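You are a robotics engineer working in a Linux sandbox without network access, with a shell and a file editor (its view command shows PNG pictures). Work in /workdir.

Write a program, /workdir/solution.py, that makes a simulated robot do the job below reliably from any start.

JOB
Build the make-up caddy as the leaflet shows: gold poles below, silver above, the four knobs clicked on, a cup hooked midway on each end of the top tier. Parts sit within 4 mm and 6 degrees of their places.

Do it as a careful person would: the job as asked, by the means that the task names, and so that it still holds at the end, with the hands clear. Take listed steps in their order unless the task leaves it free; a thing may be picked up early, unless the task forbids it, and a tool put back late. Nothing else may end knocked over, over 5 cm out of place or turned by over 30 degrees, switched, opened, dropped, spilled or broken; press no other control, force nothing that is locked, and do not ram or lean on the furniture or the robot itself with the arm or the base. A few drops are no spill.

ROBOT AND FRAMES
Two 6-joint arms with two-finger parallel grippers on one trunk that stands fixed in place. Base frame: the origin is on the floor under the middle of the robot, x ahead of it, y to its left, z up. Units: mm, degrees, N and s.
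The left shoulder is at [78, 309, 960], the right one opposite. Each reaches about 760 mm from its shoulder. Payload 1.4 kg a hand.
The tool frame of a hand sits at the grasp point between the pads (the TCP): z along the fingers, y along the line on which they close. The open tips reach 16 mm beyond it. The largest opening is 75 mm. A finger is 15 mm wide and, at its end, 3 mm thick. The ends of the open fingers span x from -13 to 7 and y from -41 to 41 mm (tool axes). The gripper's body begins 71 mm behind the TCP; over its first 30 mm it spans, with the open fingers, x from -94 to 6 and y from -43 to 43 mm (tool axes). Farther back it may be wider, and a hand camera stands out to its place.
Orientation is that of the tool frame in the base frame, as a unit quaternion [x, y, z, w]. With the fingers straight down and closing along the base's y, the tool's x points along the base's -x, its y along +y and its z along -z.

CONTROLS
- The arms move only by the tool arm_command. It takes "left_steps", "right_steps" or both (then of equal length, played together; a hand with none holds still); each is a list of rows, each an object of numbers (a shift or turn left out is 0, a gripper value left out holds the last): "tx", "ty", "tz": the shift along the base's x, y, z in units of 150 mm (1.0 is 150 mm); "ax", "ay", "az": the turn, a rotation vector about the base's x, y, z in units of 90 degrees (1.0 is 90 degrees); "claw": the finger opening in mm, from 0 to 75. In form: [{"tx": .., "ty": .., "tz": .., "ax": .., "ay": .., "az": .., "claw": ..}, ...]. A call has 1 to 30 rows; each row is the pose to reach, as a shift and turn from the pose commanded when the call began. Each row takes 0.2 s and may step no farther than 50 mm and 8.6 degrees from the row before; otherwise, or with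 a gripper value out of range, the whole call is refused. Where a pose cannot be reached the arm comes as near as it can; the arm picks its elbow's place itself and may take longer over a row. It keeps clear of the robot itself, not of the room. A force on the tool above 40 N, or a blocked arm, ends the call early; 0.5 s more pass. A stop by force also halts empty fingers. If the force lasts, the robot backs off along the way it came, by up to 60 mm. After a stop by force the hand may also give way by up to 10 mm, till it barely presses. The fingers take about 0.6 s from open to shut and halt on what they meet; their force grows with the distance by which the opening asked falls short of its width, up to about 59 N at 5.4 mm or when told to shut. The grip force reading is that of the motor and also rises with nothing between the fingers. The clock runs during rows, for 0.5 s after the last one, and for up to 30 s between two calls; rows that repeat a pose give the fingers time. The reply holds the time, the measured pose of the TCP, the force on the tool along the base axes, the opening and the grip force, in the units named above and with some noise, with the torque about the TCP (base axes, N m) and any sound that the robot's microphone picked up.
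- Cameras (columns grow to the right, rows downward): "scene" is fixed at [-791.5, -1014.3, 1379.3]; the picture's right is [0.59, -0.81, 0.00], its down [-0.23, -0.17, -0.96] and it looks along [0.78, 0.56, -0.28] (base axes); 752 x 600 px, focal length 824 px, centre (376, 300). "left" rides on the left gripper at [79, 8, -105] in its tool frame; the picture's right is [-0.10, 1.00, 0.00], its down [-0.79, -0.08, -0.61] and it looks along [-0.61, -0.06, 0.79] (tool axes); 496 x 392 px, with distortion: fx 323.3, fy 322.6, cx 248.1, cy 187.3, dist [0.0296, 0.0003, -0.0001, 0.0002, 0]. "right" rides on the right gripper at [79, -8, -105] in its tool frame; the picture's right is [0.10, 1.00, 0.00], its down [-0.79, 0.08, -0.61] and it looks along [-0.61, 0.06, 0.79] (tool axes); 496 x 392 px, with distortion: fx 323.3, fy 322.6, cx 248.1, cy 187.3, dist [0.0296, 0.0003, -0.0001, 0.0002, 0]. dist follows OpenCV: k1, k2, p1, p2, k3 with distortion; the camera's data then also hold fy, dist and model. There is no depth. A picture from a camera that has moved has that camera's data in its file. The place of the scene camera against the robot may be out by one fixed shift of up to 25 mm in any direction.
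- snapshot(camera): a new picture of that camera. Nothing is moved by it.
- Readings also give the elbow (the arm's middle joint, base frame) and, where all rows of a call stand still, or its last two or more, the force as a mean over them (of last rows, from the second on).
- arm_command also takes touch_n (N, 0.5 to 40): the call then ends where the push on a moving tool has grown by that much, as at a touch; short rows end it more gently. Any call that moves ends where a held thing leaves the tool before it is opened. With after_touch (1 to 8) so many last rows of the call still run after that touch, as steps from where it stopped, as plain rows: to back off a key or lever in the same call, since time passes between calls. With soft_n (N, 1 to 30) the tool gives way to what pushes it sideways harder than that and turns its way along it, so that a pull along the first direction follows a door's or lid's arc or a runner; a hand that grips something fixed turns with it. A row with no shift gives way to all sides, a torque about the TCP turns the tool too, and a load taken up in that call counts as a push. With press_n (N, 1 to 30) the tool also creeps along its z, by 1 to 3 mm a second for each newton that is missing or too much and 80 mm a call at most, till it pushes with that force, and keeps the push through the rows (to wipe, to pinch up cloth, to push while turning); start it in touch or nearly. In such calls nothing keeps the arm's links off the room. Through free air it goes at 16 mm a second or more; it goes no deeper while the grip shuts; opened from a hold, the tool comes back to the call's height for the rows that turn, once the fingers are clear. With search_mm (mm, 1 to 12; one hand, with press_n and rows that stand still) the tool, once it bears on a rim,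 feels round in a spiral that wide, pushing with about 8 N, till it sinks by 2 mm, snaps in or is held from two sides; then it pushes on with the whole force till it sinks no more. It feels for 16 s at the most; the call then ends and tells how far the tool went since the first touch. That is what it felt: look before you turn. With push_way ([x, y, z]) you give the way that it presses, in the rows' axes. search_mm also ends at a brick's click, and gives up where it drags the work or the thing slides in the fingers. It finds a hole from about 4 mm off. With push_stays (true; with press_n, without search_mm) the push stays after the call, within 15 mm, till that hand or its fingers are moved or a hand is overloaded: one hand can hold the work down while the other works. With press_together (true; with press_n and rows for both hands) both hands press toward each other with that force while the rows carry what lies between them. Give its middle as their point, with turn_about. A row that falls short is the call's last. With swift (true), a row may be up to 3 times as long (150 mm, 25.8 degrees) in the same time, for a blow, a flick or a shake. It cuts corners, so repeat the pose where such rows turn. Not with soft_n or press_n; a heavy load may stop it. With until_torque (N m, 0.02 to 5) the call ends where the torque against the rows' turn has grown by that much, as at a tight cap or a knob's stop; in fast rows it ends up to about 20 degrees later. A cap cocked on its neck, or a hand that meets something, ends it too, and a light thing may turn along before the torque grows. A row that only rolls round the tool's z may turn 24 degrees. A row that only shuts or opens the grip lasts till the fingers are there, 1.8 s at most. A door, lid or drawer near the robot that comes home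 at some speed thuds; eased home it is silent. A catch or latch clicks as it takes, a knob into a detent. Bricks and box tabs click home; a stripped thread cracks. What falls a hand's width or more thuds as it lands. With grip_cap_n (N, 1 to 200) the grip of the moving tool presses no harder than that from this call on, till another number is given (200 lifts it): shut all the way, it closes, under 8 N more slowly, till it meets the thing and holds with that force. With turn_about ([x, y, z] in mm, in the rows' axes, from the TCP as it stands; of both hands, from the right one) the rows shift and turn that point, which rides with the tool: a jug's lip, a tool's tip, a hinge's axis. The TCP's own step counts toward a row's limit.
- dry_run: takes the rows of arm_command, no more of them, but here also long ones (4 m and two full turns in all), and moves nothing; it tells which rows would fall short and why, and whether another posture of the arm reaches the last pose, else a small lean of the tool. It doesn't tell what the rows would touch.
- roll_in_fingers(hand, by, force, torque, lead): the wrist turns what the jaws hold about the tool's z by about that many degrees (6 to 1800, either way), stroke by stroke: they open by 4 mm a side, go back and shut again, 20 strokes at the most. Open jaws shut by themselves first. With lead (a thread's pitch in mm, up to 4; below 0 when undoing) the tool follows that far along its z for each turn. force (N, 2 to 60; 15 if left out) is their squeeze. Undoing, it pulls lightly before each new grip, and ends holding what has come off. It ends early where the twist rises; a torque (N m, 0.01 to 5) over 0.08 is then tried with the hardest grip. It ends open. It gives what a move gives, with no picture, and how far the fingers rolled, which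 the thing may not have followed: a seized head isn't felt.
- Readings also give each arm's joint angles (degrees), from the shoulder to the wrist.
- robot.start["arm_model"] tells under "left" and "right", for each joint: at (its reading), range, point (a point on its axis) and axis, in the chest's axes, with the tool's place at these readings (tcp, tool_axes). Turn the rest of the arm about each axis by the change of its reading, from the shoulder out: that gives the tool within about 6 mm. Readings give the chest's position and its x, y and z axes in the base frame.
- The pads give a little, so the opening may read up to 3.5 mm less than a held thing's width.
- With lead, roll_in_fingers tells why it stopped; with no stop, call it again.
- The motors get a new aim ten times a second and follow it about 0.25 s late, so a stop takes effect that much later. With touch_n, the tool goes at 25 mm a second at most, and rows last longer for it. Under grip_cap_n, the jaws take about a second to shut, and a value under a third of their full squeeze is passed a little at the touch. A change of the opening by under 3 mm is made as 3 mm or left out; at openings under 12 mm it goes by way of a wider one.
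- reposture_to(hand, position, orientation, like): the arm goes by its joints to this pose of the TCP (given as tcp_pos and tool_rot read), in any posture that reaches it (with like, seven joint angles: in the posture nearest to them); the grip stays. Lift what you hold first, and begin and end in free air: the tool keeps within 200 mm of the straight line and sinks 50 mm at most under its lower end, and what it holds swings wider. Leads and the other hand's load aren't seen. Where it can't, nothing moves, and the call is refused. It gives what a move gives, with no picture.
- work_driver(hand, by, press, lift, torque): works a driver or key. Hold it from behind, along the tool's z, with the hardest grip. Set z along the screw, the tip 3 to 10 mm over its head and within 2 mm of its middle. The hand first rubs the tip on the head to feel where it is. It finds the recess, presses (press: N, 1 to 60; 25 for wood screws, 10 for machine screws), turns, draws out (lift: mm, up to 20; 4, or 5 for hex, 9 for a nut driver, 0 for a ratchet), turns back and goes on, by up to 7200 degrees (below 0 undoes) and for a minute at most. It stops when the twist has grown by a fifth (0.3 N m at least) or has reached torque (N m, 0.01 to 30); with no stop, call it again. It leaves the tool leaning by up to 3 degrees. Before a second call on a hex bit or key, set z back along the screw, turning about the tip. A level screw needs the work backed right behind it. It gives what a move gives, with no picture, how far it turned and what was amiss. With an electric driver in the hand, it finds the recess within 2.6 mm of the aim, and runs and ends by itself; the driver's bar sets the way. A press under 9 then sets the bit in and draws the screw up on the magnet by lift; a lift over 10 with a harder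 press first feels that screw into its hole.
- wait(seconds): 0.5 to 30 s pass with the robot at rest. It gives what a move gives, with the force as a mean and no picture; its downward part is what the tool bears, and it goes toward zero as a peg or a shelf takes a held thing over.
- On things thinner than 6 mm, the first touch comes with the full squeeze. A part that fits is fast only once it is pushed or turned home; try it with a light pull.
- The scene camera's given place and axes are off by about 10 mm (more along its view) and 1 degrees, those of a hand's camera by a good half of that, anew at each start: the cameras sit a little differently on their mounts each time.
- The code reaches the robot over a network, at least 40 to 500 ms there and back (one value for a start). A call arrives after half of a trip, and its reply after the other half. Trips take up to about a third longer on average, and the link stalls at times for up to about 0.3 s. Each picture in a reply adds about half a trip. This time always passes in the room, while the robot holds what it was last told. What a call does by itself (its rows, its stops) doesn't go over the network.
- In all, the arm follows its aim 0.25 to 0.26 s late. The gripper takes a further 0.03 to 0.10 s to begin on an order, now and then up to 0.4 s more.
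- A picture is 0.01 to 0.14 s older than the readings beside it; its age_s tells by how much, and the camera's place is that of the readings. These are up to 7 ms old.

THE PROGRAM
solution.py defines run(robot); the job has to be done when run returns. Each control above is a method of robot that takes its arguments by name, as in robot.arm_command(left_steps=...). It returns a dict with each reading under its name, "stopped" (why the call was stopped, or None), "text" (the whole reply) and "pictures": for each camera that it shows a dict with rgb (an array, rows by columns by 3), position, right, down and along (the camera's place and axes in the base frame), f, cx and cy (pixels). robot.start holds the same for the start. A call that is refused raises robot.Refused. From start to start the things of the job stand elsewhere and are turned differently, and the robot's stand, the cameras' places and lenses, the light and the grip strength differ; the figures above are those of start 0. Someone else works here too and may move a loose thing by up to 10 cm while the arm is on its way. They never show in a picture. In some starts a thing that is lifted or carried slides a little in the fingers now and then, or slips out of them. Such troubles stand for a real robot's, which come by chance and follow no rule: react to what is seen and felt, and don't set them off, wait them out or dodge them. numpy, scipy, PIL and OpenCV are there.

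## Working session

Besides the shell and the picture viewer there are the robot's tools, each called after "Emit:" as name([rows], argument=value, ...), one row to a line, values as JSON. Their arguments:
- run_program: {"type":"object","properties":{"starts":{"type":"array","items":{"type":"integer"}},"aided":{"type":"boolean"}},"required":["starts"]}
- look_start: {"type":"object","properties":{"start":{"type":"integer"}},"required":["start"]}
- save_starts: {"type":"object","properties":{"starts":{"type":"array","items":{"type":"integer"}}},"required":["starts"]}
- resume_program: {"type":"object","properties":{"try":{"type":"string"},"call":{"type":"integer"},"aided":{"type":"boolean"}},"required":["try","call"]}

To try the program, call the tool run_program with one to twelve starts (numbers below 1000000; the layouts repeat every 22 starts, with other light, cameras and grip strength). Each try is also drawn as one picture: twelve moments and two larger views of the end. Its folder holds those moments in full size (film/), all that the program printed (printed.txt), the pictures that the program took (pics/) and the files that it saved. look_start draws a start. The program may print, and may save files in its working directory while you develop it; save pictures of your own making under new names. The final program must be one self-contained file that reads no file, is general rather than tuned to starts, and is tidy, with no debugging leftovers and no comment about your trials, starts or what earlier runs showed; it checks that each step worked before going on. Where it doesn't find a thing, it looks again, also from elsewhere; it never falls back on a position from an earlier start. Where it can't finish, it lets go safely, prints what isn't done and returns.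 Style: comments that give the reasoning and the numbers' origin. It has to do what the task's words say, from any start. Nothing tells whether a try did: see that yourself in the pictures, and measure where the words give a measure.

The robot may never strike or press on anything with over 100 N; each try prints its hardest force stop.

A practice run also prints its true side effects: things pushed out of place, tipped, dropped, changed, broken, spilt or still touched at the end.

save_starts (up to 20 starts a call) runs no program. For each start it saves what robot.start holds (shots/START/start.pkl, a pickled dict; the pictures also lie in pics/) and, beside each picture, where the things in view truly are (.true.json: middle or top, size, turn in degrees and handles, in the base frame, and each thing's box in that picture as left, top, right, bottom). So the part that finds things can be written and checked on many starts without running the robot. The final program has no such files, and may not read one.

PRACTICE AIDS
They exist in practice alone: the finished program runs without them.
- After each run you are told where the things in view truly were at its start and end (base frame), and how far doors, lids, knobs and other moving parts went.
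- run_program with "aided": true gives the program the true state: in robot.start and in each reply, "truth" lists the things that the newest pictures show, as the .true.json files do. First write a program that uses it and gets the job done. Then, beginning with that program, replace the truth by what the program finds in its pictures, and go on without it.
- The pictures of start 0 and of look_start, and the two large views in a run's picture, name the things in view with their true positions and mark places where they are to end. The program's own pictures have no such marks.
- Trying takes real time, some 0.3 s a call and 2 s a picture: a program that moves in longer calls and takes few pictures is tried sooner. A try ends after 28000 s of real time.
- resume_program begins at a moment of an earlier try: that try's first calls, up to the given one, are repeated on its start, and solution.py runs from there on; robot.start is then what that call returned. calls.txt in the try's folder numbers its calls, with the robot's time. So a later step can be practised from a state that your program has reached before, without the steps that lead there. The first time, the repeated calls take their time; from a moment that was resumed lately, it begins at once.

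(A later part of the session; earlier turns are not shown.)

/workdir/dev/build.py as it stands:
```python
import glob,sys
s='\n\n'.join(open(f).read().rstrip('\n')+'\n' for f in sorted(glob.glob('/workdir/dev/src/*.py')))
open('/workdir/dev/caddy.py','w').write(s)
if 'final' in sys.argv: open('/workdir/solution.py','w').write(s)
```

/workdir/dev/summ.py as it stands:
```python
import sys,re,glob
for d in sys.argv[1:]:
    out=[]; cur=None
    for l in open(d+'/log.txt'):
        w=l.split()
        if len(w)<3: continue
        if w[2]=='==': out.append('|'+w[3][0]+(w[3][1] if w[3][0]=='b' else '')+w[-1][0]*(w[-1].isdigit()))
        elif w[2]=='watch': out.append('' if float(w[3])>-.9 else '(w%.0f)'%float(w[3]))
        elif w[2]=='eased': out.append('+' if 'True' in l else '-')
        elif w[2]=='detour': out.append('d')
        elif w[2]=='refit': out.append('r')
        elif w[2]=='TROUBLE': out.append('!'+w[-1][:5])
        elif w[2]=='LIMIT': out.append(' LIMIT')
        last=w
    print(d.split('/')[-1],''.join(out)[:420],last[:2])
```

Emit:
run_program(starts=[1,3,16,18,4,13,14,7], aided=true)

```text
start 1: the program ran to its end; ended at 288 s after 183 calls; force stops 0; side effects: caddy long3 is still touched; picture: runs/014_start1/film.png
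truly, at the start (base frame, mm): pink caddy base middle [498.0, -82.0, 775.0], turned -92.0 degrees; white caddy tier middle [587.0, 155.0, 767.0], turned 92.0 degrees; white caddy tier middle [529.0, -348.0, 767.0], turned -92.0 degrees; long gold pole middle [349.0, 268.0, 813.0], turned -92.0 degrees; short silver pole middle [327.0, -421.0, 797.0], turned -92.0 degrees; long gold pole middle [348.0, 216.0, 813.0], turned -92.0 degrees; short silver pole middle [328.0, -369.0, 797.0], turned -92.0 degrees; long gold pole middle [346.0, 164.0, 813.0], turned -92.0 degrees; short silver pole middle [330.0, -317.0, 797.0], turned -92.0 degrees; long gold pole middle [344.0, 112.0, 813.0], turned -92.0 degrees; short silver pole middle [332.0, -265.0, 797.0], turned -92.0 degrees; pink hanging cup middle [417.0, 64.0, 776.0], turned 140.0 degrees; pink hanging cup middle [415.0, -330.0, 776.0], turned 18.0 degrees; pink ball knob middle [685.0, -12.0, 755.0], turned 51.0 degrees; pink ball knob middle [456.0, 230.0, 764.0], turned 154.0 degrees; pink ball knob middle [620.0, -171.0, 758.0], turned 7.0 degrees
truly, at the end (base frame, mm): pink caddy base middle [426.0, -22.0, 775.0], turned -92.0 degrees; white caddy tier middle [587.0, 155.0, 767.0], turned 92.0 degrees; white caddy tier middle [529.0, -348.0, 767.0], turned -92.0 degrees; long gold pole middle [349.0, 268.0, 813.0], turned -92.0 degrees; short silver pole middle [327.0, -421.0, 797.0], turned -92.0 degrees; long gold pole middle [348.0, 216.0, 813.0], turned -92.0 degrees; short silver pole middle [328.0, -369.0, 797.0], turned -92.0 degrees; long gold pole middle [346.0, 164.0, 813.0], turned -92.0 degrees; short silver pole middle [330.0, -317.0, 797.0], turned -92.0 degrees; long gold pole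 middle [472.0, -112.0, 864.0], turned -107.0 degrees; short silver pole middle [332.0, -265.0, 797.0], turned -92.0 degrees; pink hanging cup middle [410.0, 144.0, 776.0], turned 151.0 degrees; pink hanging cup middle [415.0, -330.0, 776.0], turned 18.0 degrees; pink ball knob middle [428.0, -182.0, 763.0], turned 39.0 degrees; pink ball knob middle [456.0, 230.0, 764.0], turned 154.0 degrees; pink ball knob middle [620.0, -172.0, 758.0], turned 7.0 degrees
 File "/workdir/dev/caddy.py", line 1827, in look_at_joint
    theirs = [s for s in self.seen if watcher.mount in s.view.chain]
                                      ^^^^^^^^^^^^^^^^^^^^^^^^^^^^^
ValueError: The truth value of an array with more than one element is ambiguous. Use a.any() or a.all()

filled 1 {} t 287

start 3: the program ran to its end; ended at 226 s after 152 calls; force stops 0; side effects: caddy long3 is still touched; picture: runs/014_start3/film.png
truly, at the start (base frame, mm): pink caddy base middle [505.0, 47.0, 775.0], turned 104.0 degrees; white caddy tier middle [662.0, 255.0, 766.0], turned -167.0 degrees; white caddy tier middle [620.0, -190.0, 767.0], turned -81.0 degrees; long gold pole middle [373.0, 395.0, 813.0], turned -87.0 degrees; short silver pole middle [407.0, -294.0, 797.0], turned -87.0 degrees; long gold pole middle [375.0, 343.0, 813.0], turned -87.0 degrees; short silver pole middle [405.0, -242.0, 797.0], turned -87.0 degrees; long gold pole middle [378.0, 292.0, 813.0], turned -87.0 degrees; short silver pole middle [402.0, -190.0, 797.0], turned -87.0 degrees; long gold pole middle [380.0, 240.0, 813.0], turned -87.0 degrees; short silver pole middle [399.0, -138.0, 797.0], turned -87.0 degrees; pink hanging cup middle [632.0, 132.0, 776.0], turned 61.0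 degrees; pink hanging cup middle [458.0, -168.0, 776.0], turned 116.0 degrees; pink ball knob middle [409.0, 448.0, 754.0], turned 108.0 degrees; pink ball knob middle [452.0, 307.0, 764.0], turned -32.0 degrees; pink ball knob middle [382.0, -20.0, 764.0], turned -148.0 degrees
truly, at the end (base frame, mm): pink caddy base middle [423.0, 6.0, 775.0], turned 93.0 degrees; white caddy tier middle [662.0, 255.0, 766.0], turned -167.0 degrees; white caddy tier middle [620.0, -190.0, 767.0], turned -81.0 degrees; long gold pole middle [373.0, 395.0, 813.0], turned -87.0 degrees; short silver pole middle [407.0, -294.0, 797.0], turned -87.0 degrees; long gold pole middle [375.0, 343.0, 813.0], turned -87.0 degrees; short silver pole middle [405.0, -242.0, 797.0], turned -87.0 degrees; long gold pole middle [378.0, 292.0, 813.0], turned -87.0 degrees; short silver pole middle [402.0, -190.0, 797.0], turned -87.0 degrees; long gold pole middle [476.0, -82.0, 862.0], turned -147.0 degrees; short silver pole middle [399.0, -138.0, 797.0], turned -87.0 degrees; pink hanging cup middle [632.0, 132.0, 776.0], turned 61.0 degrees; pink hanging cup middle [458.0, -168.0, 776.0], turned 116.0 degrees; pink ball knob middle [409.0, 448.0, 754.0], turned 108.0 degrees; pink ball knob middle [452.0, 307.0, 764.0], turned -32.0 degrees; pink ball knob middle [511.0, 352.0, 764.0], turned -160.0 degrees
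 File "/workdir/dev/caddy.py", line 1827, in look_at_joint
    theirs = [s for s in self.seen if watcher.mount in s.view.chain]
                                      ^^^^^^^^^^^^^^^^^^^^^^^^^^^^^
ValueError: The truth value of an array with more than one element is ambiguous. Use a.any() or a.all()

filled 1 {'gold pole 1': 2} t 226

start 16: the program ran to its end; ended at 207 s after 135 calls; force stops 0; side effects: caddy long3 is still touched; picture: runs/014_start16/film.png
truly, at the start (base frame, mm): pink caddy base middle [462.0, -132.0, 775.0], turned 77.0 degrees; white caddy tier middle [569.0, 142.0, 767.0], turned -83.0 degrees; white caddy tier middle [552.0, -405.0, 767.0], turned -81.0 degrees; long gold pole middle [352.0, 243.0, 813.0], turned -92.0 degrees; short silver pole middle [326.0, -446.0, 797.0], turned -92.0 degrees; long gold pole middle [350.0, 191.0, 813.0], turned -92.0 degrees; short silver pole middle [328.0, -394.0, 797.0], turned -92.0 degrees; long gold pole middle [348.0, 139.0, 813.0], turned -92.0 degrees; short silver pole middle [330.0, -342.0, 797.0], turned -92.0 degrees; long gold pole middle [346.0, 87.0, 813.0], turned -92.0 degrees; short silver pole middle [332.0, -290.0, 797.0], turned -92.0 degrees; pink hanging cup middle [426.0, 196.0, 776.0], turned -72.0 degrees; pink hanging cup middle [422.0, -363.0, 776.0], turned -169.0 degrees; pink ball knob middle [714.0, 8.0, 755.0], turned -120.0 degrees; pink ball knob middle [263.0, 132.0, 755.0], turned 47.0 degrees; pink ball knob middle [425.0, -300.0, 764.0], turned 91.0 degrees
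truly, at the end (base frame, mm): pink caddy base middle [438.0, -47.0, 775.0], turned 88.0 degrees; white caddy tier middle [569.0, 142.0, 767.0], turned -83.0 degrees; white caddy tier middle [552.0, -405.0, 767.0], turned -81.0 degrees; long gold pole middle [352.0, 243.0, 813.0], turned -92.0 degrees; short silver pole middle [326.0, -446.0, 797.0], turned -92.0 degrees; long gold pole middle [350.0, 191.0, 813.0], turned -92.0 degrees; short silver pole middle [328.0, -394.0, 797.0], turned -92.0 degrees; long gold pole middle [348.0, 139.0, 813.0], turned -92.0 degrees; short silver pole middle [330.0, -342.0, 797.0], turned -92.0 degrees; long gold pole middle [481.0, -136.0, 862.0], turned -108.0 degrees; short silver pole middle [332.0, -290.0, 797.0], turned -92.0 degrees; pink hanging cup middle [426.0, 196.0, 776.0], turned -72.0 degrees; pink hanging cup middle [422.0, -363.0, 776.0], turned -169.0 degrees; pink ball knob middle [714.0, 8.0, 755.0], turned -120.0 degrees; pink ball knob middle [263.0, 132.0, 755.0], turned 47.0 degrees; pink ball knob middle [425.0, -300.0, 764.0], turned 91.0 degrees
 File "/workdir/dev/caddy.py", line 1827, in look_at_joint
    theirs = [s for s in self.seen if watcher.mount in s.view.chain]
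                                      ^^^^^^^^^^^^^^^^^^^^^^^^^^^^^
ValueError: The truth value of an array with more than one element is ambiguous. Use a.any() or a.all()

filled 1 {} t 207

start 18: the program ran to its end; ended at 270 s after 161 calls; force stops 0; side effects: caddy long3 is still touched; picture: runs/014_start18/film.png
truly, at the start (base frame, mm): pink caddy base middle [499.0, 97.0, 775.0], turned 43.0 degrees; white caddy tier middle [482.0, 324.0, 767.0], turned -90.0 degrees; white caddy tier middle [466.0, -277.0, 767.0], turned 91.0 degrees; long gold pole middle [282.0, 405.0, 813.0], turned -90.0 degrees; short silver pole middle [279.0, -285.0, 797.0], turned -90.0 degrees; long gold pole middle [282.0, 353.0, 813.0], turned -90.0 degrees; short silver pole middle [279.0, -233.0, 797.0], turned -90.0 degrees; long gold pole middle [282.0, 301.0, 813.0], turned -90.0 degrees; short silver pole middle [280.0, -181.0, 797.0], turned -90.0 degrees; long gold pole middle [281.0, 249.0, 813.0], turned -90.0 degrees; short silver pole middle [280.0, -129.0, 797.0], turned -90.0 degrees; pink hanging cup middle [357.0, 265.0, 776.0], turned 90.0 degrees; pink hanging cup middle [359.0, -201.0, 776.0], turned 0.0 degrees; pink ball knob middle [387.0, 413.0, 764.0], turned 75.0 degrees; pink ball knob middle [241.0, 130.0, 763.0], turned -130.0 degrees; pink ball knob middle [318.0, -126.0, 764.0], turned -1.0 degrees
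truly, at the end (base frame, mm): pink caddy base middle [424.0, 9.0, 775.0], turned 89.0 degrees; white caddy tier middle [482.0, 324.0, 767.0], turned -90.0 degrees; white caddy tier middle [466.0, -277.0, 767.0], turned 91.0 degrees; long gold pole middle [282.0, 405.0, 813.0], turned -90.0 degrees; short silver pole middle [279.0, -285.0, 797.0], turned -90.0 degrees; long gold pole middle [282.0, 353.0, 813.0], turned -90.0 degrees; short silver pole middle [279.0, -233.0, 797.0], turned -90.0 degrees; long gold pole middle [282.0, 301.0, 813.0], turned -90.0 degrees; short silver pole middle [280.0, -181.0, 797.0], turned -90.0 degrees; long gold pole middle [469.0, -82.0, 866.0], turned -131.0 degrees; short silver pole middle [280.0, -129.0, 797.0], turned -90.0 degrees; pink hanging cup middle [357.0, 265.0, 776.0], turned 90.0 degrees; pink hanging cup middle [360.0, -201.0, 776.0], turned 0.0 degrees; pink ball knob middle [387.0, 413.0, 764.0], turned 75.0 degrees; pink ball knob middle [241.0, 130.0, 763.0], turned -130.0 degrees; pink ball knob middle [318.0, -126.0, 764.0], turned -1.0 degrees
 File "/workdir/dev/caddy.py", line 1827, in look_at_joint
    theirs = [s for s in self.seen if watcher.mount in s.view.chain]
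                                      ^^^^^^^^^^^^^^^^^^^^^^^^^^^^^
ValueError: The truth value of an array with more than one element is ambiguous. Use a.any() or a.all()

filled 1 {} t 269

start 4: the program ran to its end; ended at 413 s after 213 calls; force stops 0; side effects: caddy long3 is still touched; picture: runs/014_start4/film.png
truly, at the start (base frame, mm): pink caddy base middle [590.0, -57.0, 775.0], turned -88.0 degrees; white caddy tier middle [577.0, 236.0, 767.0], turned -2.0 degrees; white caddy tier middle [641.0, -321.0, 767.0], turned -88.0 degrees; long gold pole middle [417.0, 281.0, 813.0], turned -88.0 degrees; short silver pole middle [444.0, -409.0, 797.0], turned -88.0 degrees; long gold pole middle [419.0, 229.0, 813.0], turned -88.0 degrees; short silver pole middle [442.0, -357.0, 797.0], turned -88.0 degrees; long gold pole middle [421.0, 177.0, 813.0], turned -88.0 degrees; short silver pole middle [440.0, -305.0, 797.0], turned -88.0 degrees; long gold pole middle [423.0, 125.0, 813.0], turned -88.0 degrees; short silver pole middle [438.0, -253.0, 797.0], turned -88.0 degrees; pink hanging cup middle [699.0, 53.0, 776.0], turned -55.0 degrees; pink hanging cup middle [399.0, -360.0, 776.0], turned -179.0 degrees; pink ball knob middle [442.0, 325.0, 759.0], turned 87.0 degrees; pink ball knob middle [479.0, 79.0, 764.0], turned 123.0 degrees; pink ball knob middle [478.0, -200.0, 764.0], turned 6.0 degrees
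truly, at the end (base frame, mm): pink caddy base middle [444.0, -11.0, 775.0], turned -88.0 degrees; white caddy tier middle [577.0, 236.0, 767.0], turned -2.0 degrees; white caddy tier middle [641.0, -321.0, 767.0], turned -88.0 degrees; long gold pole middle [417.0, 281.0, 813.0], turned -88.0 degrees; short silver pole middle [444.0, -409.0, 797.0], turned -88.0 degrees; long gold pole middle [419.0, 229.0, 813.0], turned -88.0 degrees; short silver pole middle [442.0, -357.0, 797.0], turned -88.0 degrees; long gold pole middle [421.0, 177.0, 813.0], turned -88.0 degrees; short silver pole middle [440.0, -305.0, 797.0], turned -88.0 degrees; long gold pole middle [494.0, -97.0, 865.0], turned -103.0 degrees; short silver pole middle [438.0, -253.0, 797.0], turned -88.0 degrees; pink hanging cup middle [589.0, 127.0, 776.0], turned -91.0 degrees; pink hanging cup middle [399.0, -360.0, 776.0], turned -179.0 degrees; pink ball knob middle [442.0, 325.0, 759.0], turned 88.0 degrees; pink ball knob middle [507.0, -254.0, 764.0], turned 51.0 degrees; pink ball knob middle [478.0, -199.0, 764.0], turned 6.0 degrees
 File "/workdir/dev/caddy.py", line 1827, in look_at_joint
    theirs = [s for s in self.seen if watcher.mount in s.view.chain]
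                                      ^^^^^^^^^^^^^^^^^^^^^^^^^^^^^
ValueError: The truth value of an array with more than one element is ambiguous. Use a.any() or a.all()

filled 1 {'base': 1} t 412

start 13: the program ran to its end; ended at 485 s after 268 calls; force stops 0; side effects: caddy long3 is still touched; picture: runs/014_start13/film.png
truly, at the start (base frame, mm): pink caddy base middle [656.0, -104.0, 775.0], turned 15.0 degrees; white caddy tier middle [649.0, 242.0, 767.0], turned 88.0 degrees; white caddy tier middle [658.0, -432.0, 767.0], turned 73.0 degrees; long gold pole middle [452.0, 246.0, 813.0], turned -91.0 degrees; short silver pole middle [439.0, -444.0, 797.0], turned -91.0 degrees; long gold pole middle [451.0, 194.0, 813.0], turned -91.0 degrees; short silver pole middle [440.0, -392.0, 797.0], turned -91.0 degrees; long gold pole middle [450.0, 142.0, 813.0], turned -91.0 degrees; short silver pole middle [441.0, -340.0, 797.0], turned -91.0 degrees; long gold pole middle [449.0, 90.0, 813.0], turned -91.0 degrees; short silver pole middle [442.0, -288.0, 797.0], turned -91.0 degrees; pink hanging cup middle [526.0, 79.0, 776.0], turned -22.0 degrees; pink hanging cup middle [532.0, -353.0, 776.0], turned -171.0 degrees; pink ball knob middle [532.0, 231.0, 764.0], turned -56.0 degrees; pink ball knob middle [662.0, 7.0, 764.0], turned -165.0 degrees; pink ball knob middle [484.0, -236.0, 764.0], turned -59.0 degrees
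truly, at the end (base frame, mm): pink caddy base middle [461.0, -49.0, 775.0], turned 89.0 degrees; white caddy tier middle [649.0, 242.0, 767.0], turned 88.0 degrees; white caddy tier middle [658.0, -432.0, 767.0], turned 73.0 degrees; long gold pole middle [452.0, 246.0, 813.0], turned -91.0 degrees; short silver pole middle [439.0, -444.0, 797.0], turned -91.0 degrees; long gold pole middle [451.0, 194.0, 813.0], turned -91.0 degrees; short silver pole middle [440.0, -392.0, 797.0], turned -91.0 degrees; long gold pole middle [450.0, 142.0, 813.0], turned -91.0 degrees; short silver pole middle [441.0, -340.0, 797.0], turned -91.0 degrees; long gold pole middle [508.0, -138.0, 863.0], turned -106.0 degrees; short silver pole middle [442.0, -288.0, 797.0], turned -91.0 degrees; pink hanging cup middle [582.0, 38.0, 776.0], turned 130.0 degrees; pink hanging cup middle [532.0, -353.0, 776.0], turned -171.0 degrees; pink ball knob middle [532.0, 231.0, 764.0], turned -56.0 degrees; pink ball knob middle [541.0, 110.0, 764.0], turned -141.0 degrees; pink ball knob middle [484.0, -236.0, 764.0], turned -59.0 degrees
 File "/workdir/dev/caddy.py", line 1827, in look_at_joint
    theirs = [s for s in self.seen if watcher.mount in s.view.chain]
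                                      ^^^^^^^^^^^^^^^^^^^^^^^^^^^^^
ValueError: The truth value of an array with more than one element is ambiguous. Use a.any() or a.all()

filled 1 {'gold pole 1': 2} t 483

start 14: the program ran to its end; ended at 324 s after 180 calls; force stops 0; side effects: caddy long3 is still touched; picture: runs/014_start14/film.png
truly, at the start (base frame, mm): pink caddy base middle [547.0, -136.0, 775.0], turned 79.0 degrees; white caddy tier middle [580.0, 179.0, 767.0], turned 64.0 degrees; white caddy tier middle [548.0, -364.0, 767.0], turned -87.0 degrees; long gold pole middle [319.0, 236.0, 813.0], turned -87.0 degrees; short silver pole middle [352.0, -453.0, 797.0], turned -87.0 degrees; long gold pole middle [321.0, 184.0, 813.0], turned -87.0 degrees; short silver pole middle [349.0, -401.0, 797.0], turned -87.0 degrees; long gold pole middle [324.0, 132.0, 813.0], turned -87.0 degrees; short silver pole middle [347.0, -349.0, 797.0], turned -87.0 degrees; long gold pole middle [326.0, 80.0, 813.0], turned -87.0 degrees; short silver pole middle [344.0, -297.0, 797.0], turned -87.0 degrees; pink hanging cup middle [338.0, -1.0, 776.0], turned 159.0 degrees; pink hanging cup middle [423.0, -334.0, 776.0], turned -95.0 degrees; pink ball knob middle [395.0, 85.0, 764.0], turned 136.0 degrees; pink ball knob middle [394.0, 23.0, 764.0], turned -87.0 degrees; pink ball knob middle [423.0, -237.0, 764.0], turned 130.0 degrees
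truly, at the end (base frame, mm): pink caddy base middle [419.0, -48.0, 775.0], turned 92.0 degrees; white caddy tier middle [580.0, 179.0, 767.0], turned 64.0 degrees; white caddy tier middle [548.0, -364.0, 767.0], turned -87.0 degrees; long gold pole middle [319.0, 236.0, 813.0], turned -87.0 degrees; short silver pole middle [352.0, -453.0, 797.0], turned -87.0 degrees; long gold pole middle [321.0, 184.0, 813.0], turned -87.0 degrees; short silver pole middle [349.0, -401.0, 797.0], turned -87.0 degrees; long gold pole middle [324.0, 132.0, 813.0], turned -87.0 degrees; short silver pole middle [347.0, -349.0, 797.0], turned -87.0 degrees; long gold pole middle [471.0, -134.0, 865.0], turned -162.0 degrees; short silver pole middle [344.0, -297.0, 797.0], turned -87.0 degrees; pink hanging cup middle [441.0, 234.0, 776.0], turned -143.0 degrees; pink hanging cup middle [423.0, -334.0, 776.0], turned -95.0 degrees; pink ball knob middle [444.0, -432.0, 764.0], turned 135.0 degrees; pink ball knob middle [423.0, -237.0, 764.0], turned 130.0 degrees; pink ball knob middle [371.0, -249.0, 764.0], turned 25.0 degrees
 File "/workdir/dev/caddy.py", line 1827, in look_at_joint
    theirs = [s for s in self.seen if watcher.mount in s.view.chain]
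                                      ^^^^^^^^^^^^^^^^^^^^^^^^^^^^^
ValueError: The truth value of an array with more than one element is ambiguous. Use a.any() or a.all()

filled 1 {} t 323

start 7: the program ran to its end; ended at 157 s after 111 calls; force stops 0; side effects: caddy long3 is still touched; picture: runs/014_start7/film.png
truly, at the start (base frame, mm): pink caddy base middle [505.0, -156.0, 775.0], turned 27.0 degrees; white caddy tier middle [567.0, 123.0, 766.0], turned 16.0 degrees; white caddy tier middle [509.0, -499.0, 767.0], turned -79.0 degrees; long gold pole middle [282.0, 203.0, 813.0], turned -89.0 degrees; short silver pole middle [295.0, -487.0, 797.0], turned -89.0 degrees; long gold pole middle [283.0, 151.0, 813.0], turned -89.0 degrees; short silver pole middle [294.0, -435.0, 797.0], turned -89.0 degrees; long gold pole middle [284.0, 99.0, 813.0], turned -89.0 degrees; short silver pole middle [293.0, -383.0, 797.0], turned -89.0 degrees; long gold pole middle [285.0, 47.0, 813.0], turned -89.0 degrees; short silver pole middle [292.0, -331.0, 797.0], turned -89.0 degrees; pink hanging cup middle [339.0, 131.0, 776.0], turned 36.0 degrees; pink hanging cup middle [342.0, -440.0, 776.0], turned 155.0 degrees; pink ball knob middle [350.0, 272.0, 755.0], turned -12.0 degrees; pink ball knob middle [389.0, 192.0, 764.0], turned 132.0 degrees; pink ball knob middle [236.0, -263.0, 758.0], turned -126.0 degrees
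truly, at the end (base frame, mm): pink caddy base middle [442.0, -80.0, 775.0], turned 91.0 degrees; white caddy tier middle [567.0, 123.0, 766.0], turned 16.0 degrees; white caddy tier middle [509.0, -499.0, 767.0], turned -79.0 degrees; long gold pole middle [282.0, 203.0, 813.0], turned -89.0 degrees; short silver pole middle [295.0, -487.0, 797.0], turned -89.0 degrees; long gold pole middle [283.0, 151.0, 813.0], turned -89.0 degrees; short silver pole middle [294.0, -435.0, 797.0], turned -89.0 degrees; long gold pole middle [284.0, 99.0, 813.0], turned -89.0 degrees; short silver pole middle [293.0, -383.0, 797.0], turned -89.0 degrees; long gold pole middle [491.0, -169.0, 865.0], turned -149.0 degrees; short silver pole middle [292.0, -331.0, 797.0], turned -89.0 degrees; pink hanging cup middle [339.0, 131.0, 776.0], turned 36.0 degrees; pink hanging cup middle [342.0, -440.0, 776.0], turned 155.0 degrees; pink ball knob middle [389.0, 192.0, 764.0], turned 132.0 degrees; pink ball knob middle [236.0, -263.0, 758.0], turned -126.0 degrees; pink ball knob middle [271.0, -286.0, 764.0], turned 117.0 degrees
 File "/workdir/dev/caddy.py", line 1827, in look_at_joint
    theirs = [s for s in self.seen if watcher.mount in s.view.chain]
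                                      ^^^^^^^^^^^^^^^^^^^^^^^^^^^^^
ValueError: The truth value of an array with more than one element is ambiguous. Use a.any() or a.all()

filled 1 {} t 157
```

```bash
cd /workdir; sed -i 's/if watcher.mount in s.view.chain\]/if s.view.chain[-1] is watcher.mount]/' dev/src/90_job.py; python3 dev/build.py; python3 dev/summ.py runs/014_start*; grep -h -B7 TROUBLE runs/014_start{3,4,13}/log.txt | cut -c1-170; grep -h -E " (find|closer) " runs/014_start16/log.txt
```

```text
014_start1 |bad|g1drrr ['ValueError:', 'The']
014_start13 |badrrdr|g1dr!handr|g1drr!cup|g1dr ['ValueError:', 'The']
014_start14 |badrdrd|g1r ['ValueError:', 'The']
014_start16 |ba|g1rrr ['ValueError:', 'The']
014_start18 |badr|g1r ['ValueError:', 'The']
014_start3 |badr|g1r!moved|g1r!moved|g1r ['ValueError:', 'The']
014_start4 |badr!moved|badrd|g1 ['ValueError:', 'The']
014_start7 |ba|g1rrr ['ValueError:', 'The']
113 166 prepare knob [406.4 453.1 752.9] False 0.50
113 166 prepare knob [452.2 313.5 762.0] False 0.13
113 166  direct (0.15 0.92 0.96 0.75) right
119 180     refit gold pole 0.54 88 0.64 112 10.10 17.42
119 180       merit gold pole 0.64 112 0.64
119 180     look ((gold pole 0.63))
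119 180   pick gold pole [0.6 2.6 8.7 0.3 0.1 -0.0]
119 180 TROUBLE gold pole 1 the gold pole has moved
--
122 184 prepare knob [406.4 454.3 752.7] False 0.56
122 184 prepare knob [452.1 314.7 761.6] False 0.13
122 184  direct (0.22 1.11 0.96 0.84) right
125 187     refit gold pole 0.52 91 0.97 79 8.32 29.52
125 187       merit gold pole 0.97 79 0.71
125 187     look ((gold pole 0.92))
125 187   pick gold pole [0.4 1.3 -10.1 -0.2 0.1 0.0]
125 187 TROUBLE gold pole 1 the gold pole has moved
--
109 235 prepare cup [394.4 -357.6 776.5] False 0.29
109 235 prepare cup [689.2 59.9 776.1] False inf
109 235  detour 43.82 left [521.4 124.4 753.5]
113 250     refit cup 0.22 102 0.75 104 10.20 71.08
113 250       merit cup 0.75 104 0.91
113 250     look ((cup 0.73))
113 250   pick cup [10.8 -1.8 -0.0 -0.7 0.3 -0.1]
113 250 TROUBLE base the cup has moved
--
146 249     look ((cup 0.80))
146 249   pick cup [-2.8 -3.6 -0.0 -0.3 -0.4 -3.8]
148 253   at [0.0 -0.1 -0.1 0.3 -0.2 0.2] [-3.6 1.3 0.6]
149 255   width 2.00 2.00
151 257       merit cup 0.89 133 0.87
151 257     look ((cup 0.87))
151 257   held [-3.3 -0.1 -1.0 -0.3 -0.9 -0.6] 2.00
153 263 TROUBLE gold pole 1 the cup slipped out of the left hand
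--
184 333     look ((cup 0.93))
184 333   pick cup [0.1 -1.6 -1.9 0.0 0.2 -0.8]
187 338     refit cup 0.73 154 0.90 152 2.49 32.64
187 338       merit cup 0.90 152 0.92
187 338     look ((cup 0.87))
187 338   pick cup [-0.0 -3.7 -1.4 0.5 0.1 0.1]
190 344   at [1.9 -0.2 5.0 -0.2 -0.4 -0.0] [2.5 0.8 -1.2]
190 344 TROUBLE gold pole 1 the hand does not get down to the cup
62 63 find base 0.79 [454.6 -145.7 754.5]
62 63 find tier 0.77 [569.2 124.1 754.3]
62 63 find tier 0.78 [535.8 -421.1 751.5]
62 63 find cup 0.71 [406.9 -371.9 754.8]
62 63 find cup 0.75 [426.0 181.8 753.7]
62 63 find knob 0.64 [412.7 -294.9 761.8]
62 63 find knob 0.60 [559.6 -163.5 762.0]
75 113   closer 0.65 [560.2 -163.7 761.7]
75 113 find knob 0.51 [695.7 -4.1 754.2]
84 130   closer 0.55 [696.8 -5.0 752.9]
84 130 find knob 0.75 [253.3 136.6 751.8]
```

```bash
cd /workdir; sed -n '/^18[0-9] /p;/^19[01] /p' runs/014_start13/calls.log | cut -c1-170; sed -n '/^14[0-9] /,/^187 /p' runs/014_start13/log.txt | cut -c1-140 | grep -v merit; python3 dev/mont.py 2 0.7 runs/014_start3/ov/0119.jpg runs/014_start3/ov/0125.jpg; cat dev/mont.py dev/dbg.py
```

```text
181 326.8 arm_command left 3 [0.0 0.0 0.0 0.0 0.0 0.0] 66.0 {'grip_cap_n': 200} [528.9, 95.2, 945.9] F [-0.5, 0.2, -0.6] w 65.6 0.1  
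182 326.8 dry_run left 27 [59.4 -43.2 -111.4 14.0 -97.4 -146.2]   None F None w None None  
183 333.4 arm_command left 27 [59.4 -43.2 -111.4 14.0 -97.4 -146.2]   [587.2, 52.5, 834.1] F [0.3, -0.9, 0.1] w 65.6 0.0  
185 337.2 arm_command left 3 [0.8 -5.2 -26.5 -0.9 -0.3 -1.4]   [587.9, 47.2, 809.5] F [2.9, -0.2, -0.5] w 65.6 0.1  
186 338.2 arm_command left 1 [-0.3 0.5 -2.7 0.2 0.2 0.1]   [588.2, 48.0, 808.3] F [1.2, 0.3, -0.3] w 65.6 0.1  
188 341.6 arm_command left 3 [-0.6 -1.7 -23.0 0.4 0.1 1.1]   [586.2, 45.0, 783.2] F [2.6, -1.0, -0.1] w 65.6 0.0  
189 342.7 arm_command left 1 [1.2 1.6 1.7 0.5 -0.0 0.4]   [589.7, 46.4, 787.2] F [1.2, -0.3, -0.5] w 65.6 0.0  
190 343.7 arm_command left 1 [-2.3 0.2 -2.3 -0.0 0.3 -0.1]   [585.5, 46.9, 779.9] F [2.5, 0.8, -1.2] w 65.6 0.0  
143 244     look ((cup 0.75))
143 244   pick cup [-2.9 -1.6 -0.0 0.0 -0.1 -2.2]
146 249     refit cup 0.31 167 0.82 164 2.47 25.19
146 249     look ((cup 0.80))
146 249   pick cup [-2.8 -3.6 -0.0 -0.3 -0.4 -3.8]
148 253   at [0.0 -0.1 -0.1 0.3 -0.2 0.2] [-3.6 1.3 0.6]
149 255   width 2.00 2.00
151 257     look ((cup 0.87))
151 257   held [-3.3 -0.1 -1.0 -0.3 -0.9 -0.6] 2.00
153 263 TROUBLE gold pole 1 the cup slipped out of the left hand
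154 263 done gold pole 1 cpu 76.83
180 306     refit base 0.70 462 0.91 464 2.29 18.86
180 306   review gold pole 0.74 None
180 306   review gold pole 0.63 None
180 306   review base 0.90 [-0.1 -2.7 -1.4 0.1 -0.2 -0.2]
180 306   review tier 0.88 None
180 306   review knob 0.79 None
180 306 find cup 0.75 [601.2 56.6 753.9]
180 306 == gold pole 1
180 306 prepare cup [554.1 -343.1 776.5] False 0.21
180 306 prepare cup [600.8 53.2 776.4] False inf
180 306  detour 9.26 left [612.6 64.3 753.3]
184 333     refit cup 0.50 111 0.97 108 0.00 0.00
184 333     look ((cup 0.93))
184 333   pick cup [0.1 -1.6 -1.9 0.0 0.2 -0.8]
187 338     refit cup 0.73 154 0.90 152 2.49 32.64
import sys,cv2,numpy as np,glob
def mont(ims,cols=3,scale=1.0,labels=None):
    ims=[cv2.resize(i,None,fx=scale,fy=scale,interpolation=cv2.INTER_CUBIC) if scale!=1 else i.copy() for i in ims]
    h=max(i.shape[0] for i in ims); w=max(i.shape[1] for i in ims)
    out=np.zeros((h*((len(ims)+cols-1)//cols),w*cols,3),np.uint8)
    for k,i in enumerate(ims):
        if labels: cv2.putText(i,str(labels[k]),(3,14),0,0.5,(0,255,255),1)
        out[k//cols*h:k//cols*h+i.shape[0],k%cols*w:k%cols*w+i.shape[1]]=i
    return out
if __name__=='__main__':
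    fs=sys.argv[3:]
    ims=[cv2.imread(f) for f in fs]
    ims=[cv2.rotate(i,cv2.ROTATE_180) if i.shape[0]==392 else i for i in ims]
    cv2.imwrite('/workdir/tmp/m.png',mont(ims,int(sys.argv[1]),float(sys.argv[2]),[f.split('/')[-1][:-4] for f in fs]))
import sys,pickle,time; sys.path.insert(0,'/workdir/dev')
import numpy as np, cv2
import caddy as c
from mont import mont
np.set_printoptions(precision=2,suppress=True,linewidth=200,legacy='1.25')
def draw(v,seen,sc=2):
    im=cv2.resize(np.clip(v.rgb[...,::-1],0,255).astype(np.uint8),None,fx=sc,fy=sc,interpolation=cv2.INTER_CUBIC)
    for s in seen:
        if s.view is not v: continue
        px=v.pixels(c.apply(c.inverse(v.T)@s.thing.T,s.points))
        for p,h in zip(px,s.hits):
            col=(0,255,0) if h>.5 else (255,255,0) if h>0 else (0,0,255)
            x,y=((p+.5)*sc-.5).round().astype(int); im[max(y,0):y+(2 if sc>1 else 1),max(x,0):x+(2 if sc>1 else 1)]=col
    return cv2.rotate(im,cv2.ROTATE_180)
KN={'base':(c.BASE,42),'tier':(c.TIER,26),'gold':(c.GOLD,118),'silver':(c.SILVER,87),'cup':(c.CUP,45),'knob':(c.KNOB,36)}
def truth_kind(t): return ([v[0] for k,v in KN.items() if k in t['name']]+[None])[0]
def camT(p): return c.pose(np.array([p['right'],p['down'],p['along']]).T,p['position'])
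```

View /workdir/tmp/m.png

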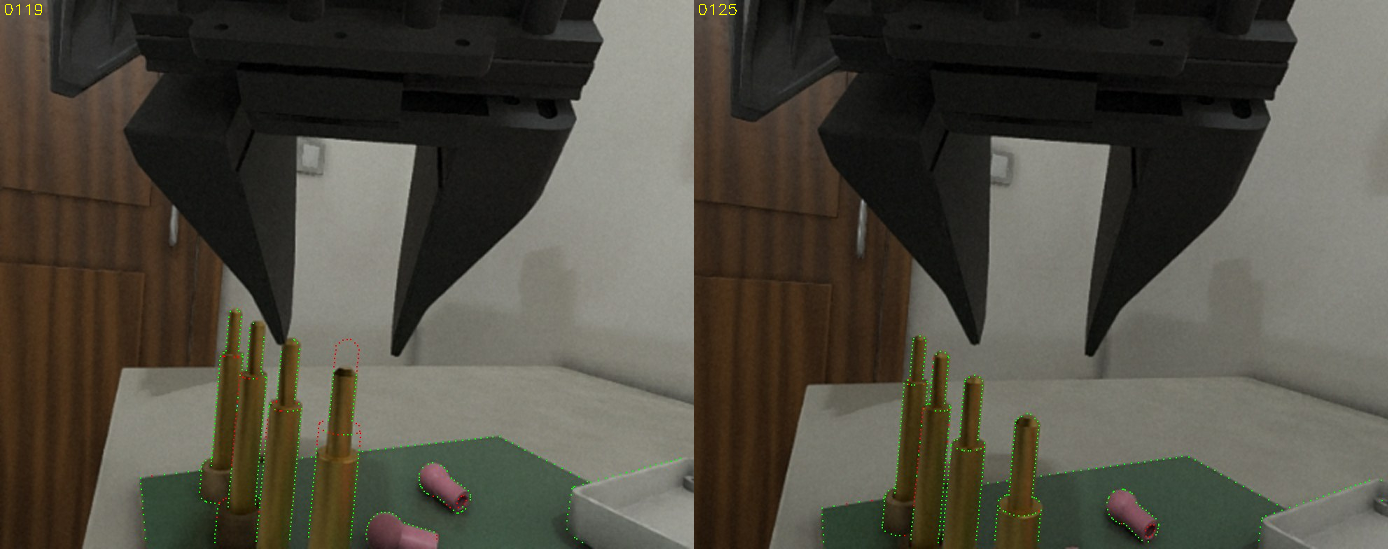

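```bash
cd /workdir; ls runs/014_start3/ck runs/014_start3/pics | tail -22; df -h /workdir | tail -1; cat runs/014_start3/pics/$(ls runs/014_start3/pics | grep right.json | tail -1); grep -h "merit gold" runs/014*/log.txt | awk '{print $6}' | sort -n | tr '\n' ' '; grep -h -E "refit|kept" runs/014*/log.txt | cut -d' ' -f3- | sed 's/^ *//' | sort | head -70
```

```text
139_scene.json
139_scene.png
144_right.json
144_right.png
145_scene.json
145_scene.png
149_right.json
149_right.png
151_right.json
151_right.png
158_right.json
158_right.png
165_left.json
165_left.png
168_right.json
168_right.png
169_left.json
169_left.png
173_left.json
173_left.png
174_right.json
174_right.png
/dev/vda        252G  8.0G   74G  10% /
{"position": [348.2, -101.2, 881.2], "right": [-0.1393, 0.9814, -0.1326], "down": [0.0774, 0.1442, 0.9865], "along": [0.9872, 0.1271, -0.096], "f": 323.3, "cx": 248.1, "cy": 187.3, "fy": 322.6, "dist": [0.0296, 0.0003, -0.0001, 0.0002, 0], "model": "radial", "age_s": 0.038}0.52 0.53 0.53 0.54 0.57 0.60 0.62 0.63 0.64 0.64 0.64 0.64 0.64 0.65 0.66 0.66 0.67 0.69 0.69 0.71 0.71 0.71 0.73 0.73 0.74 0.75 0.75 0.75 0.78 0.80 0.81 0.81 0.82 0.83 0.88 0.90 0.90 0.93 0.93 0.94 0.97 0.97 0.97 0.97 0.98 0.99 kept base 0.57 159 0.61 149 4.00 16.82
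kept cup 0.70 123 0.78 114 1.13 12.71
kept gold pole 0.53 100 0.53 99 2.06 9.67
kept gold pole 0.53 208 0.57 210 0.59 5.85
kept gold pole 0.62 102 0.60 100 1.19 17.77
kept gold pole 0.71 206 0.75 206 1.84 17.20
kept knob 0.33 81 0.32 64 2.61 12.60
kept knob 0.52 65 0.45 66 4.00 14.30
kept knob 0.59 76 0.64 74 1.02 16.32
kept knob 0.61 74 0.62 72 1.41 13.39
kept knob 0.65 74 0.70 73 1.20 12.35
kept knob 0.66 107 0.72 106 1.64 15.58
kept knob 0.66 54 0.60 55 6.26 7.88
kept knob 0.72 73 0.79 72 1.41 15.14
kept knob 0.72 80 0.74 80 1.00 5.73
kept knob 0.75 103 0.78 105 0.88 10.68
kept knob 0.76 99 0.76 100 1.85 13.36
kept knob 0.77 83 0.80 84 1.77 11.40
kept knob 0.78 74 0.51 75 12.81 8.56
kept knob 0.78 83 0.80 82 1.25 8.63
kept knob 0.79 98 0.68 95 3.40 12.07
kept knob 0.80 72 0.87 55 7.13 12.66
kept knob 0.80 90 0.81 90 1.70 13.19
kept knob 0.82 72 0.70 54 8.01 13.93
kept knob 0.82 72 0.73 56 8.98 12.38
kept knob 0.82 85 0.67 81 3.00 6.23
kept knob 0.84 82 0.85 82 1.25 6.88
kept knob 0.86 77 0.88 75 1.11 7.95
kept knob 0.87 74 0.87 72 1.22 11.94
kept knob 0.88 76 0.88 76 1.40 7.87
refit base 0.62 121 0.79 118 2.04 19.82
refit base 0.70 462 0.91 464 2.29 18.86
refit cup 0.22 102 0.75 104 10.20 71.08
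refit cup 0.31 167 0.82 164 2.47 25.19
refit cup 0.48 138 0.72 141 0.47 2.65
refit cup 0.50 111 0.97 108 0.00 0.00
refit cup 0.52 152 0.86 149 0.36 6.15
refit cup 0.57 143 0.88 140 0.00 0.00
refit cup 0.58 175 0.92 159 1.62 17.02
refit cup 0.62 130 0.77 123 0.71 20.49
refit cup 0.73 154 0.90 152 2.49 32.64
refit gold pole 0.36 220 0.54 210 15.56 56.45
refit gold pole 0.39 155 0.60 134 19.01 35.45
refit gold pole 0.40 172 0.52 173 1.44 25.31
refit gold pole 0.45 123 0.57 120 2.30 8.84
refit gold pole 0.52 91 0.97 79 8.32 29.52
refit gold pole 0.53 160 0.71 156 1.88 18.73
refit gold pole 0.53 209 0.66 201 5.00 8.34
refit gold pole 0.54 88 0.64 112 10.10 17.42
refit gold pole 0.56 203 0.66 203 0.59 1.91
refit gold pole 0.57 161 0.73 154 8.28 19.60
refit gold pole 0.64 206 0.73 213 5.94 16.51
refit knob 0.34 83 0.55 56 7.50 7.40
refit knob 0.46 94 0.65 92 3.80 23.60
refit knob 0.49 102 0.59 102 0.79 5.31
refit knob 0.57 67 0.67 67 0.84 7.03
refit knob 0.59 59 0.67 60 0.35 4.68
refit knob 0.64 66 0.86 65 1.78 14.20
```

```bash
cd /workdir; grep -E "(refit|kept) gold" runs/014*/log.txt | sed 's/runs.014_start//; s/.log.txt:/ /' | tr -s ' '; grep -E "hover|held|pick gold" runs/014_start{1,7,16}/log.txt | tail -22 | cut -c9-
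```

```text
14 161 289 kept gold pole 0.62 102 0.60 100 1.19 17.77
14 164 294 refit gold pole 0.53 160 0.71 156 1.88 18.73
16 118 180 refit gold pole 0.40 172 0.52 173 1.44 25.31
16 122 186 refit gold pole 0.57 161 0.73 154 8.28 19.60
16 131 201 refit gold pole 0.64 206 0.73 213 5.94 16.51
16 135 207 kept gold pole 0.71 206 0.75 206 1.84 17.20
18 158 265 kept gold pole 0.53 208 0.57 210 0.59 5.85
18 161 269 refit gold pole 0.56 203 0.66 203 0.59 1.91
3 119 180 refit gold pole 0.54 88 0.64 112 10.10 17.42
3 125 187 refit gold pole 0.52 91 0.97 79 8.32 29.52
3 148 220 refit gold pole 0.53 209 0.66 201 5.00 8.34
7 92 130 kept gold pole 0.53 100 0.53 99 2.06 9.67
7 95 134 refit gold pole 0.45 123 0.57 120 2.30 8.84
7 101 141 refit gold pole 0.39 155 0.60 134 19.01 35.45
7 108 153 refit gold pole 0.36 220 0.54 210 15.56 56.45
_start1/log.txt:95 160   held [1.2 0.1 1.4 0.3 -0.5 0.3] 43.80
_start1/log.txt:119 193   held [-0.4 0.5 0.0 -0.4 0.2 0.1] 2.60
_start1/log.txt:143 226   held [-0.7 -0.2 -0.5 -0.5 3.9 1.5] 35.10
_start1/log.txt:162 256   pick gold pole [0.2 -0.2 0.0 -0.0 -0.1 0.0]
_start1/log.txt:164 259   pick gold pole [0.2 -0.2 0.1 0.0 -0.0 -0.0]
_start1/log.txt:170 267   held [0.3 0.4 -0.6 0.6 0.2 -0.2] 12.50
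_start1/log.txt:180 283   hover [0.2 0.5 -0.9 0.4 0.2 -0.0]
_start7/log.txt:76 109   held [1.0 -0.1 -0.4 0.2 -0.2 -0.3] 2.60
_start7/log.txt:92 130   pick gold pole [-0.3 0.9 0.0 0.0 -0.0 0.0]
_start7/log.txt:95 134   pick gold pole [-0.7 1.7 -0.7 0.4 -0.3 0.0]
_start7/log.txt:101 141   held [-14.5 -0.4 12.0 -0.4 1.5 1.1] 12.70
_start7/log.txt:108 153   hover [-1.9 -0.1 -0.3 0.1 0.4 0.7]
_start16/log.txt:98 151   held [-0.4 0.3 -0.4 -0.2 0.1 0.4] 2.60
_start16/log.txt:116 177   pick gold pole [0.2 -0.1 -0.2 0.0 -0.1 -0.0]
_start16/log.txt:118 180   pick gold pole [0.6 1.0 -0.3 0.4 -0.4 -0.0]
_start16/log.txt:122 186   held [2.8 0.6 7.1 -0.0 -4.3 -0.1] 12.50
_start16/log.txt:131 201   hover [0.0 0.6 -0.8 -0.0 0.3 -0.8]
```

```bash
cd /workdir; python3 dev/mont.py 2 0.75 runs/014_start7/ov/0092.jpg runs/014_start7/ov/0101.jpg runs/014_start16/ov/0118.jpg runs/014_start16/ov/0122.jpg
```

```text
(no output)
```

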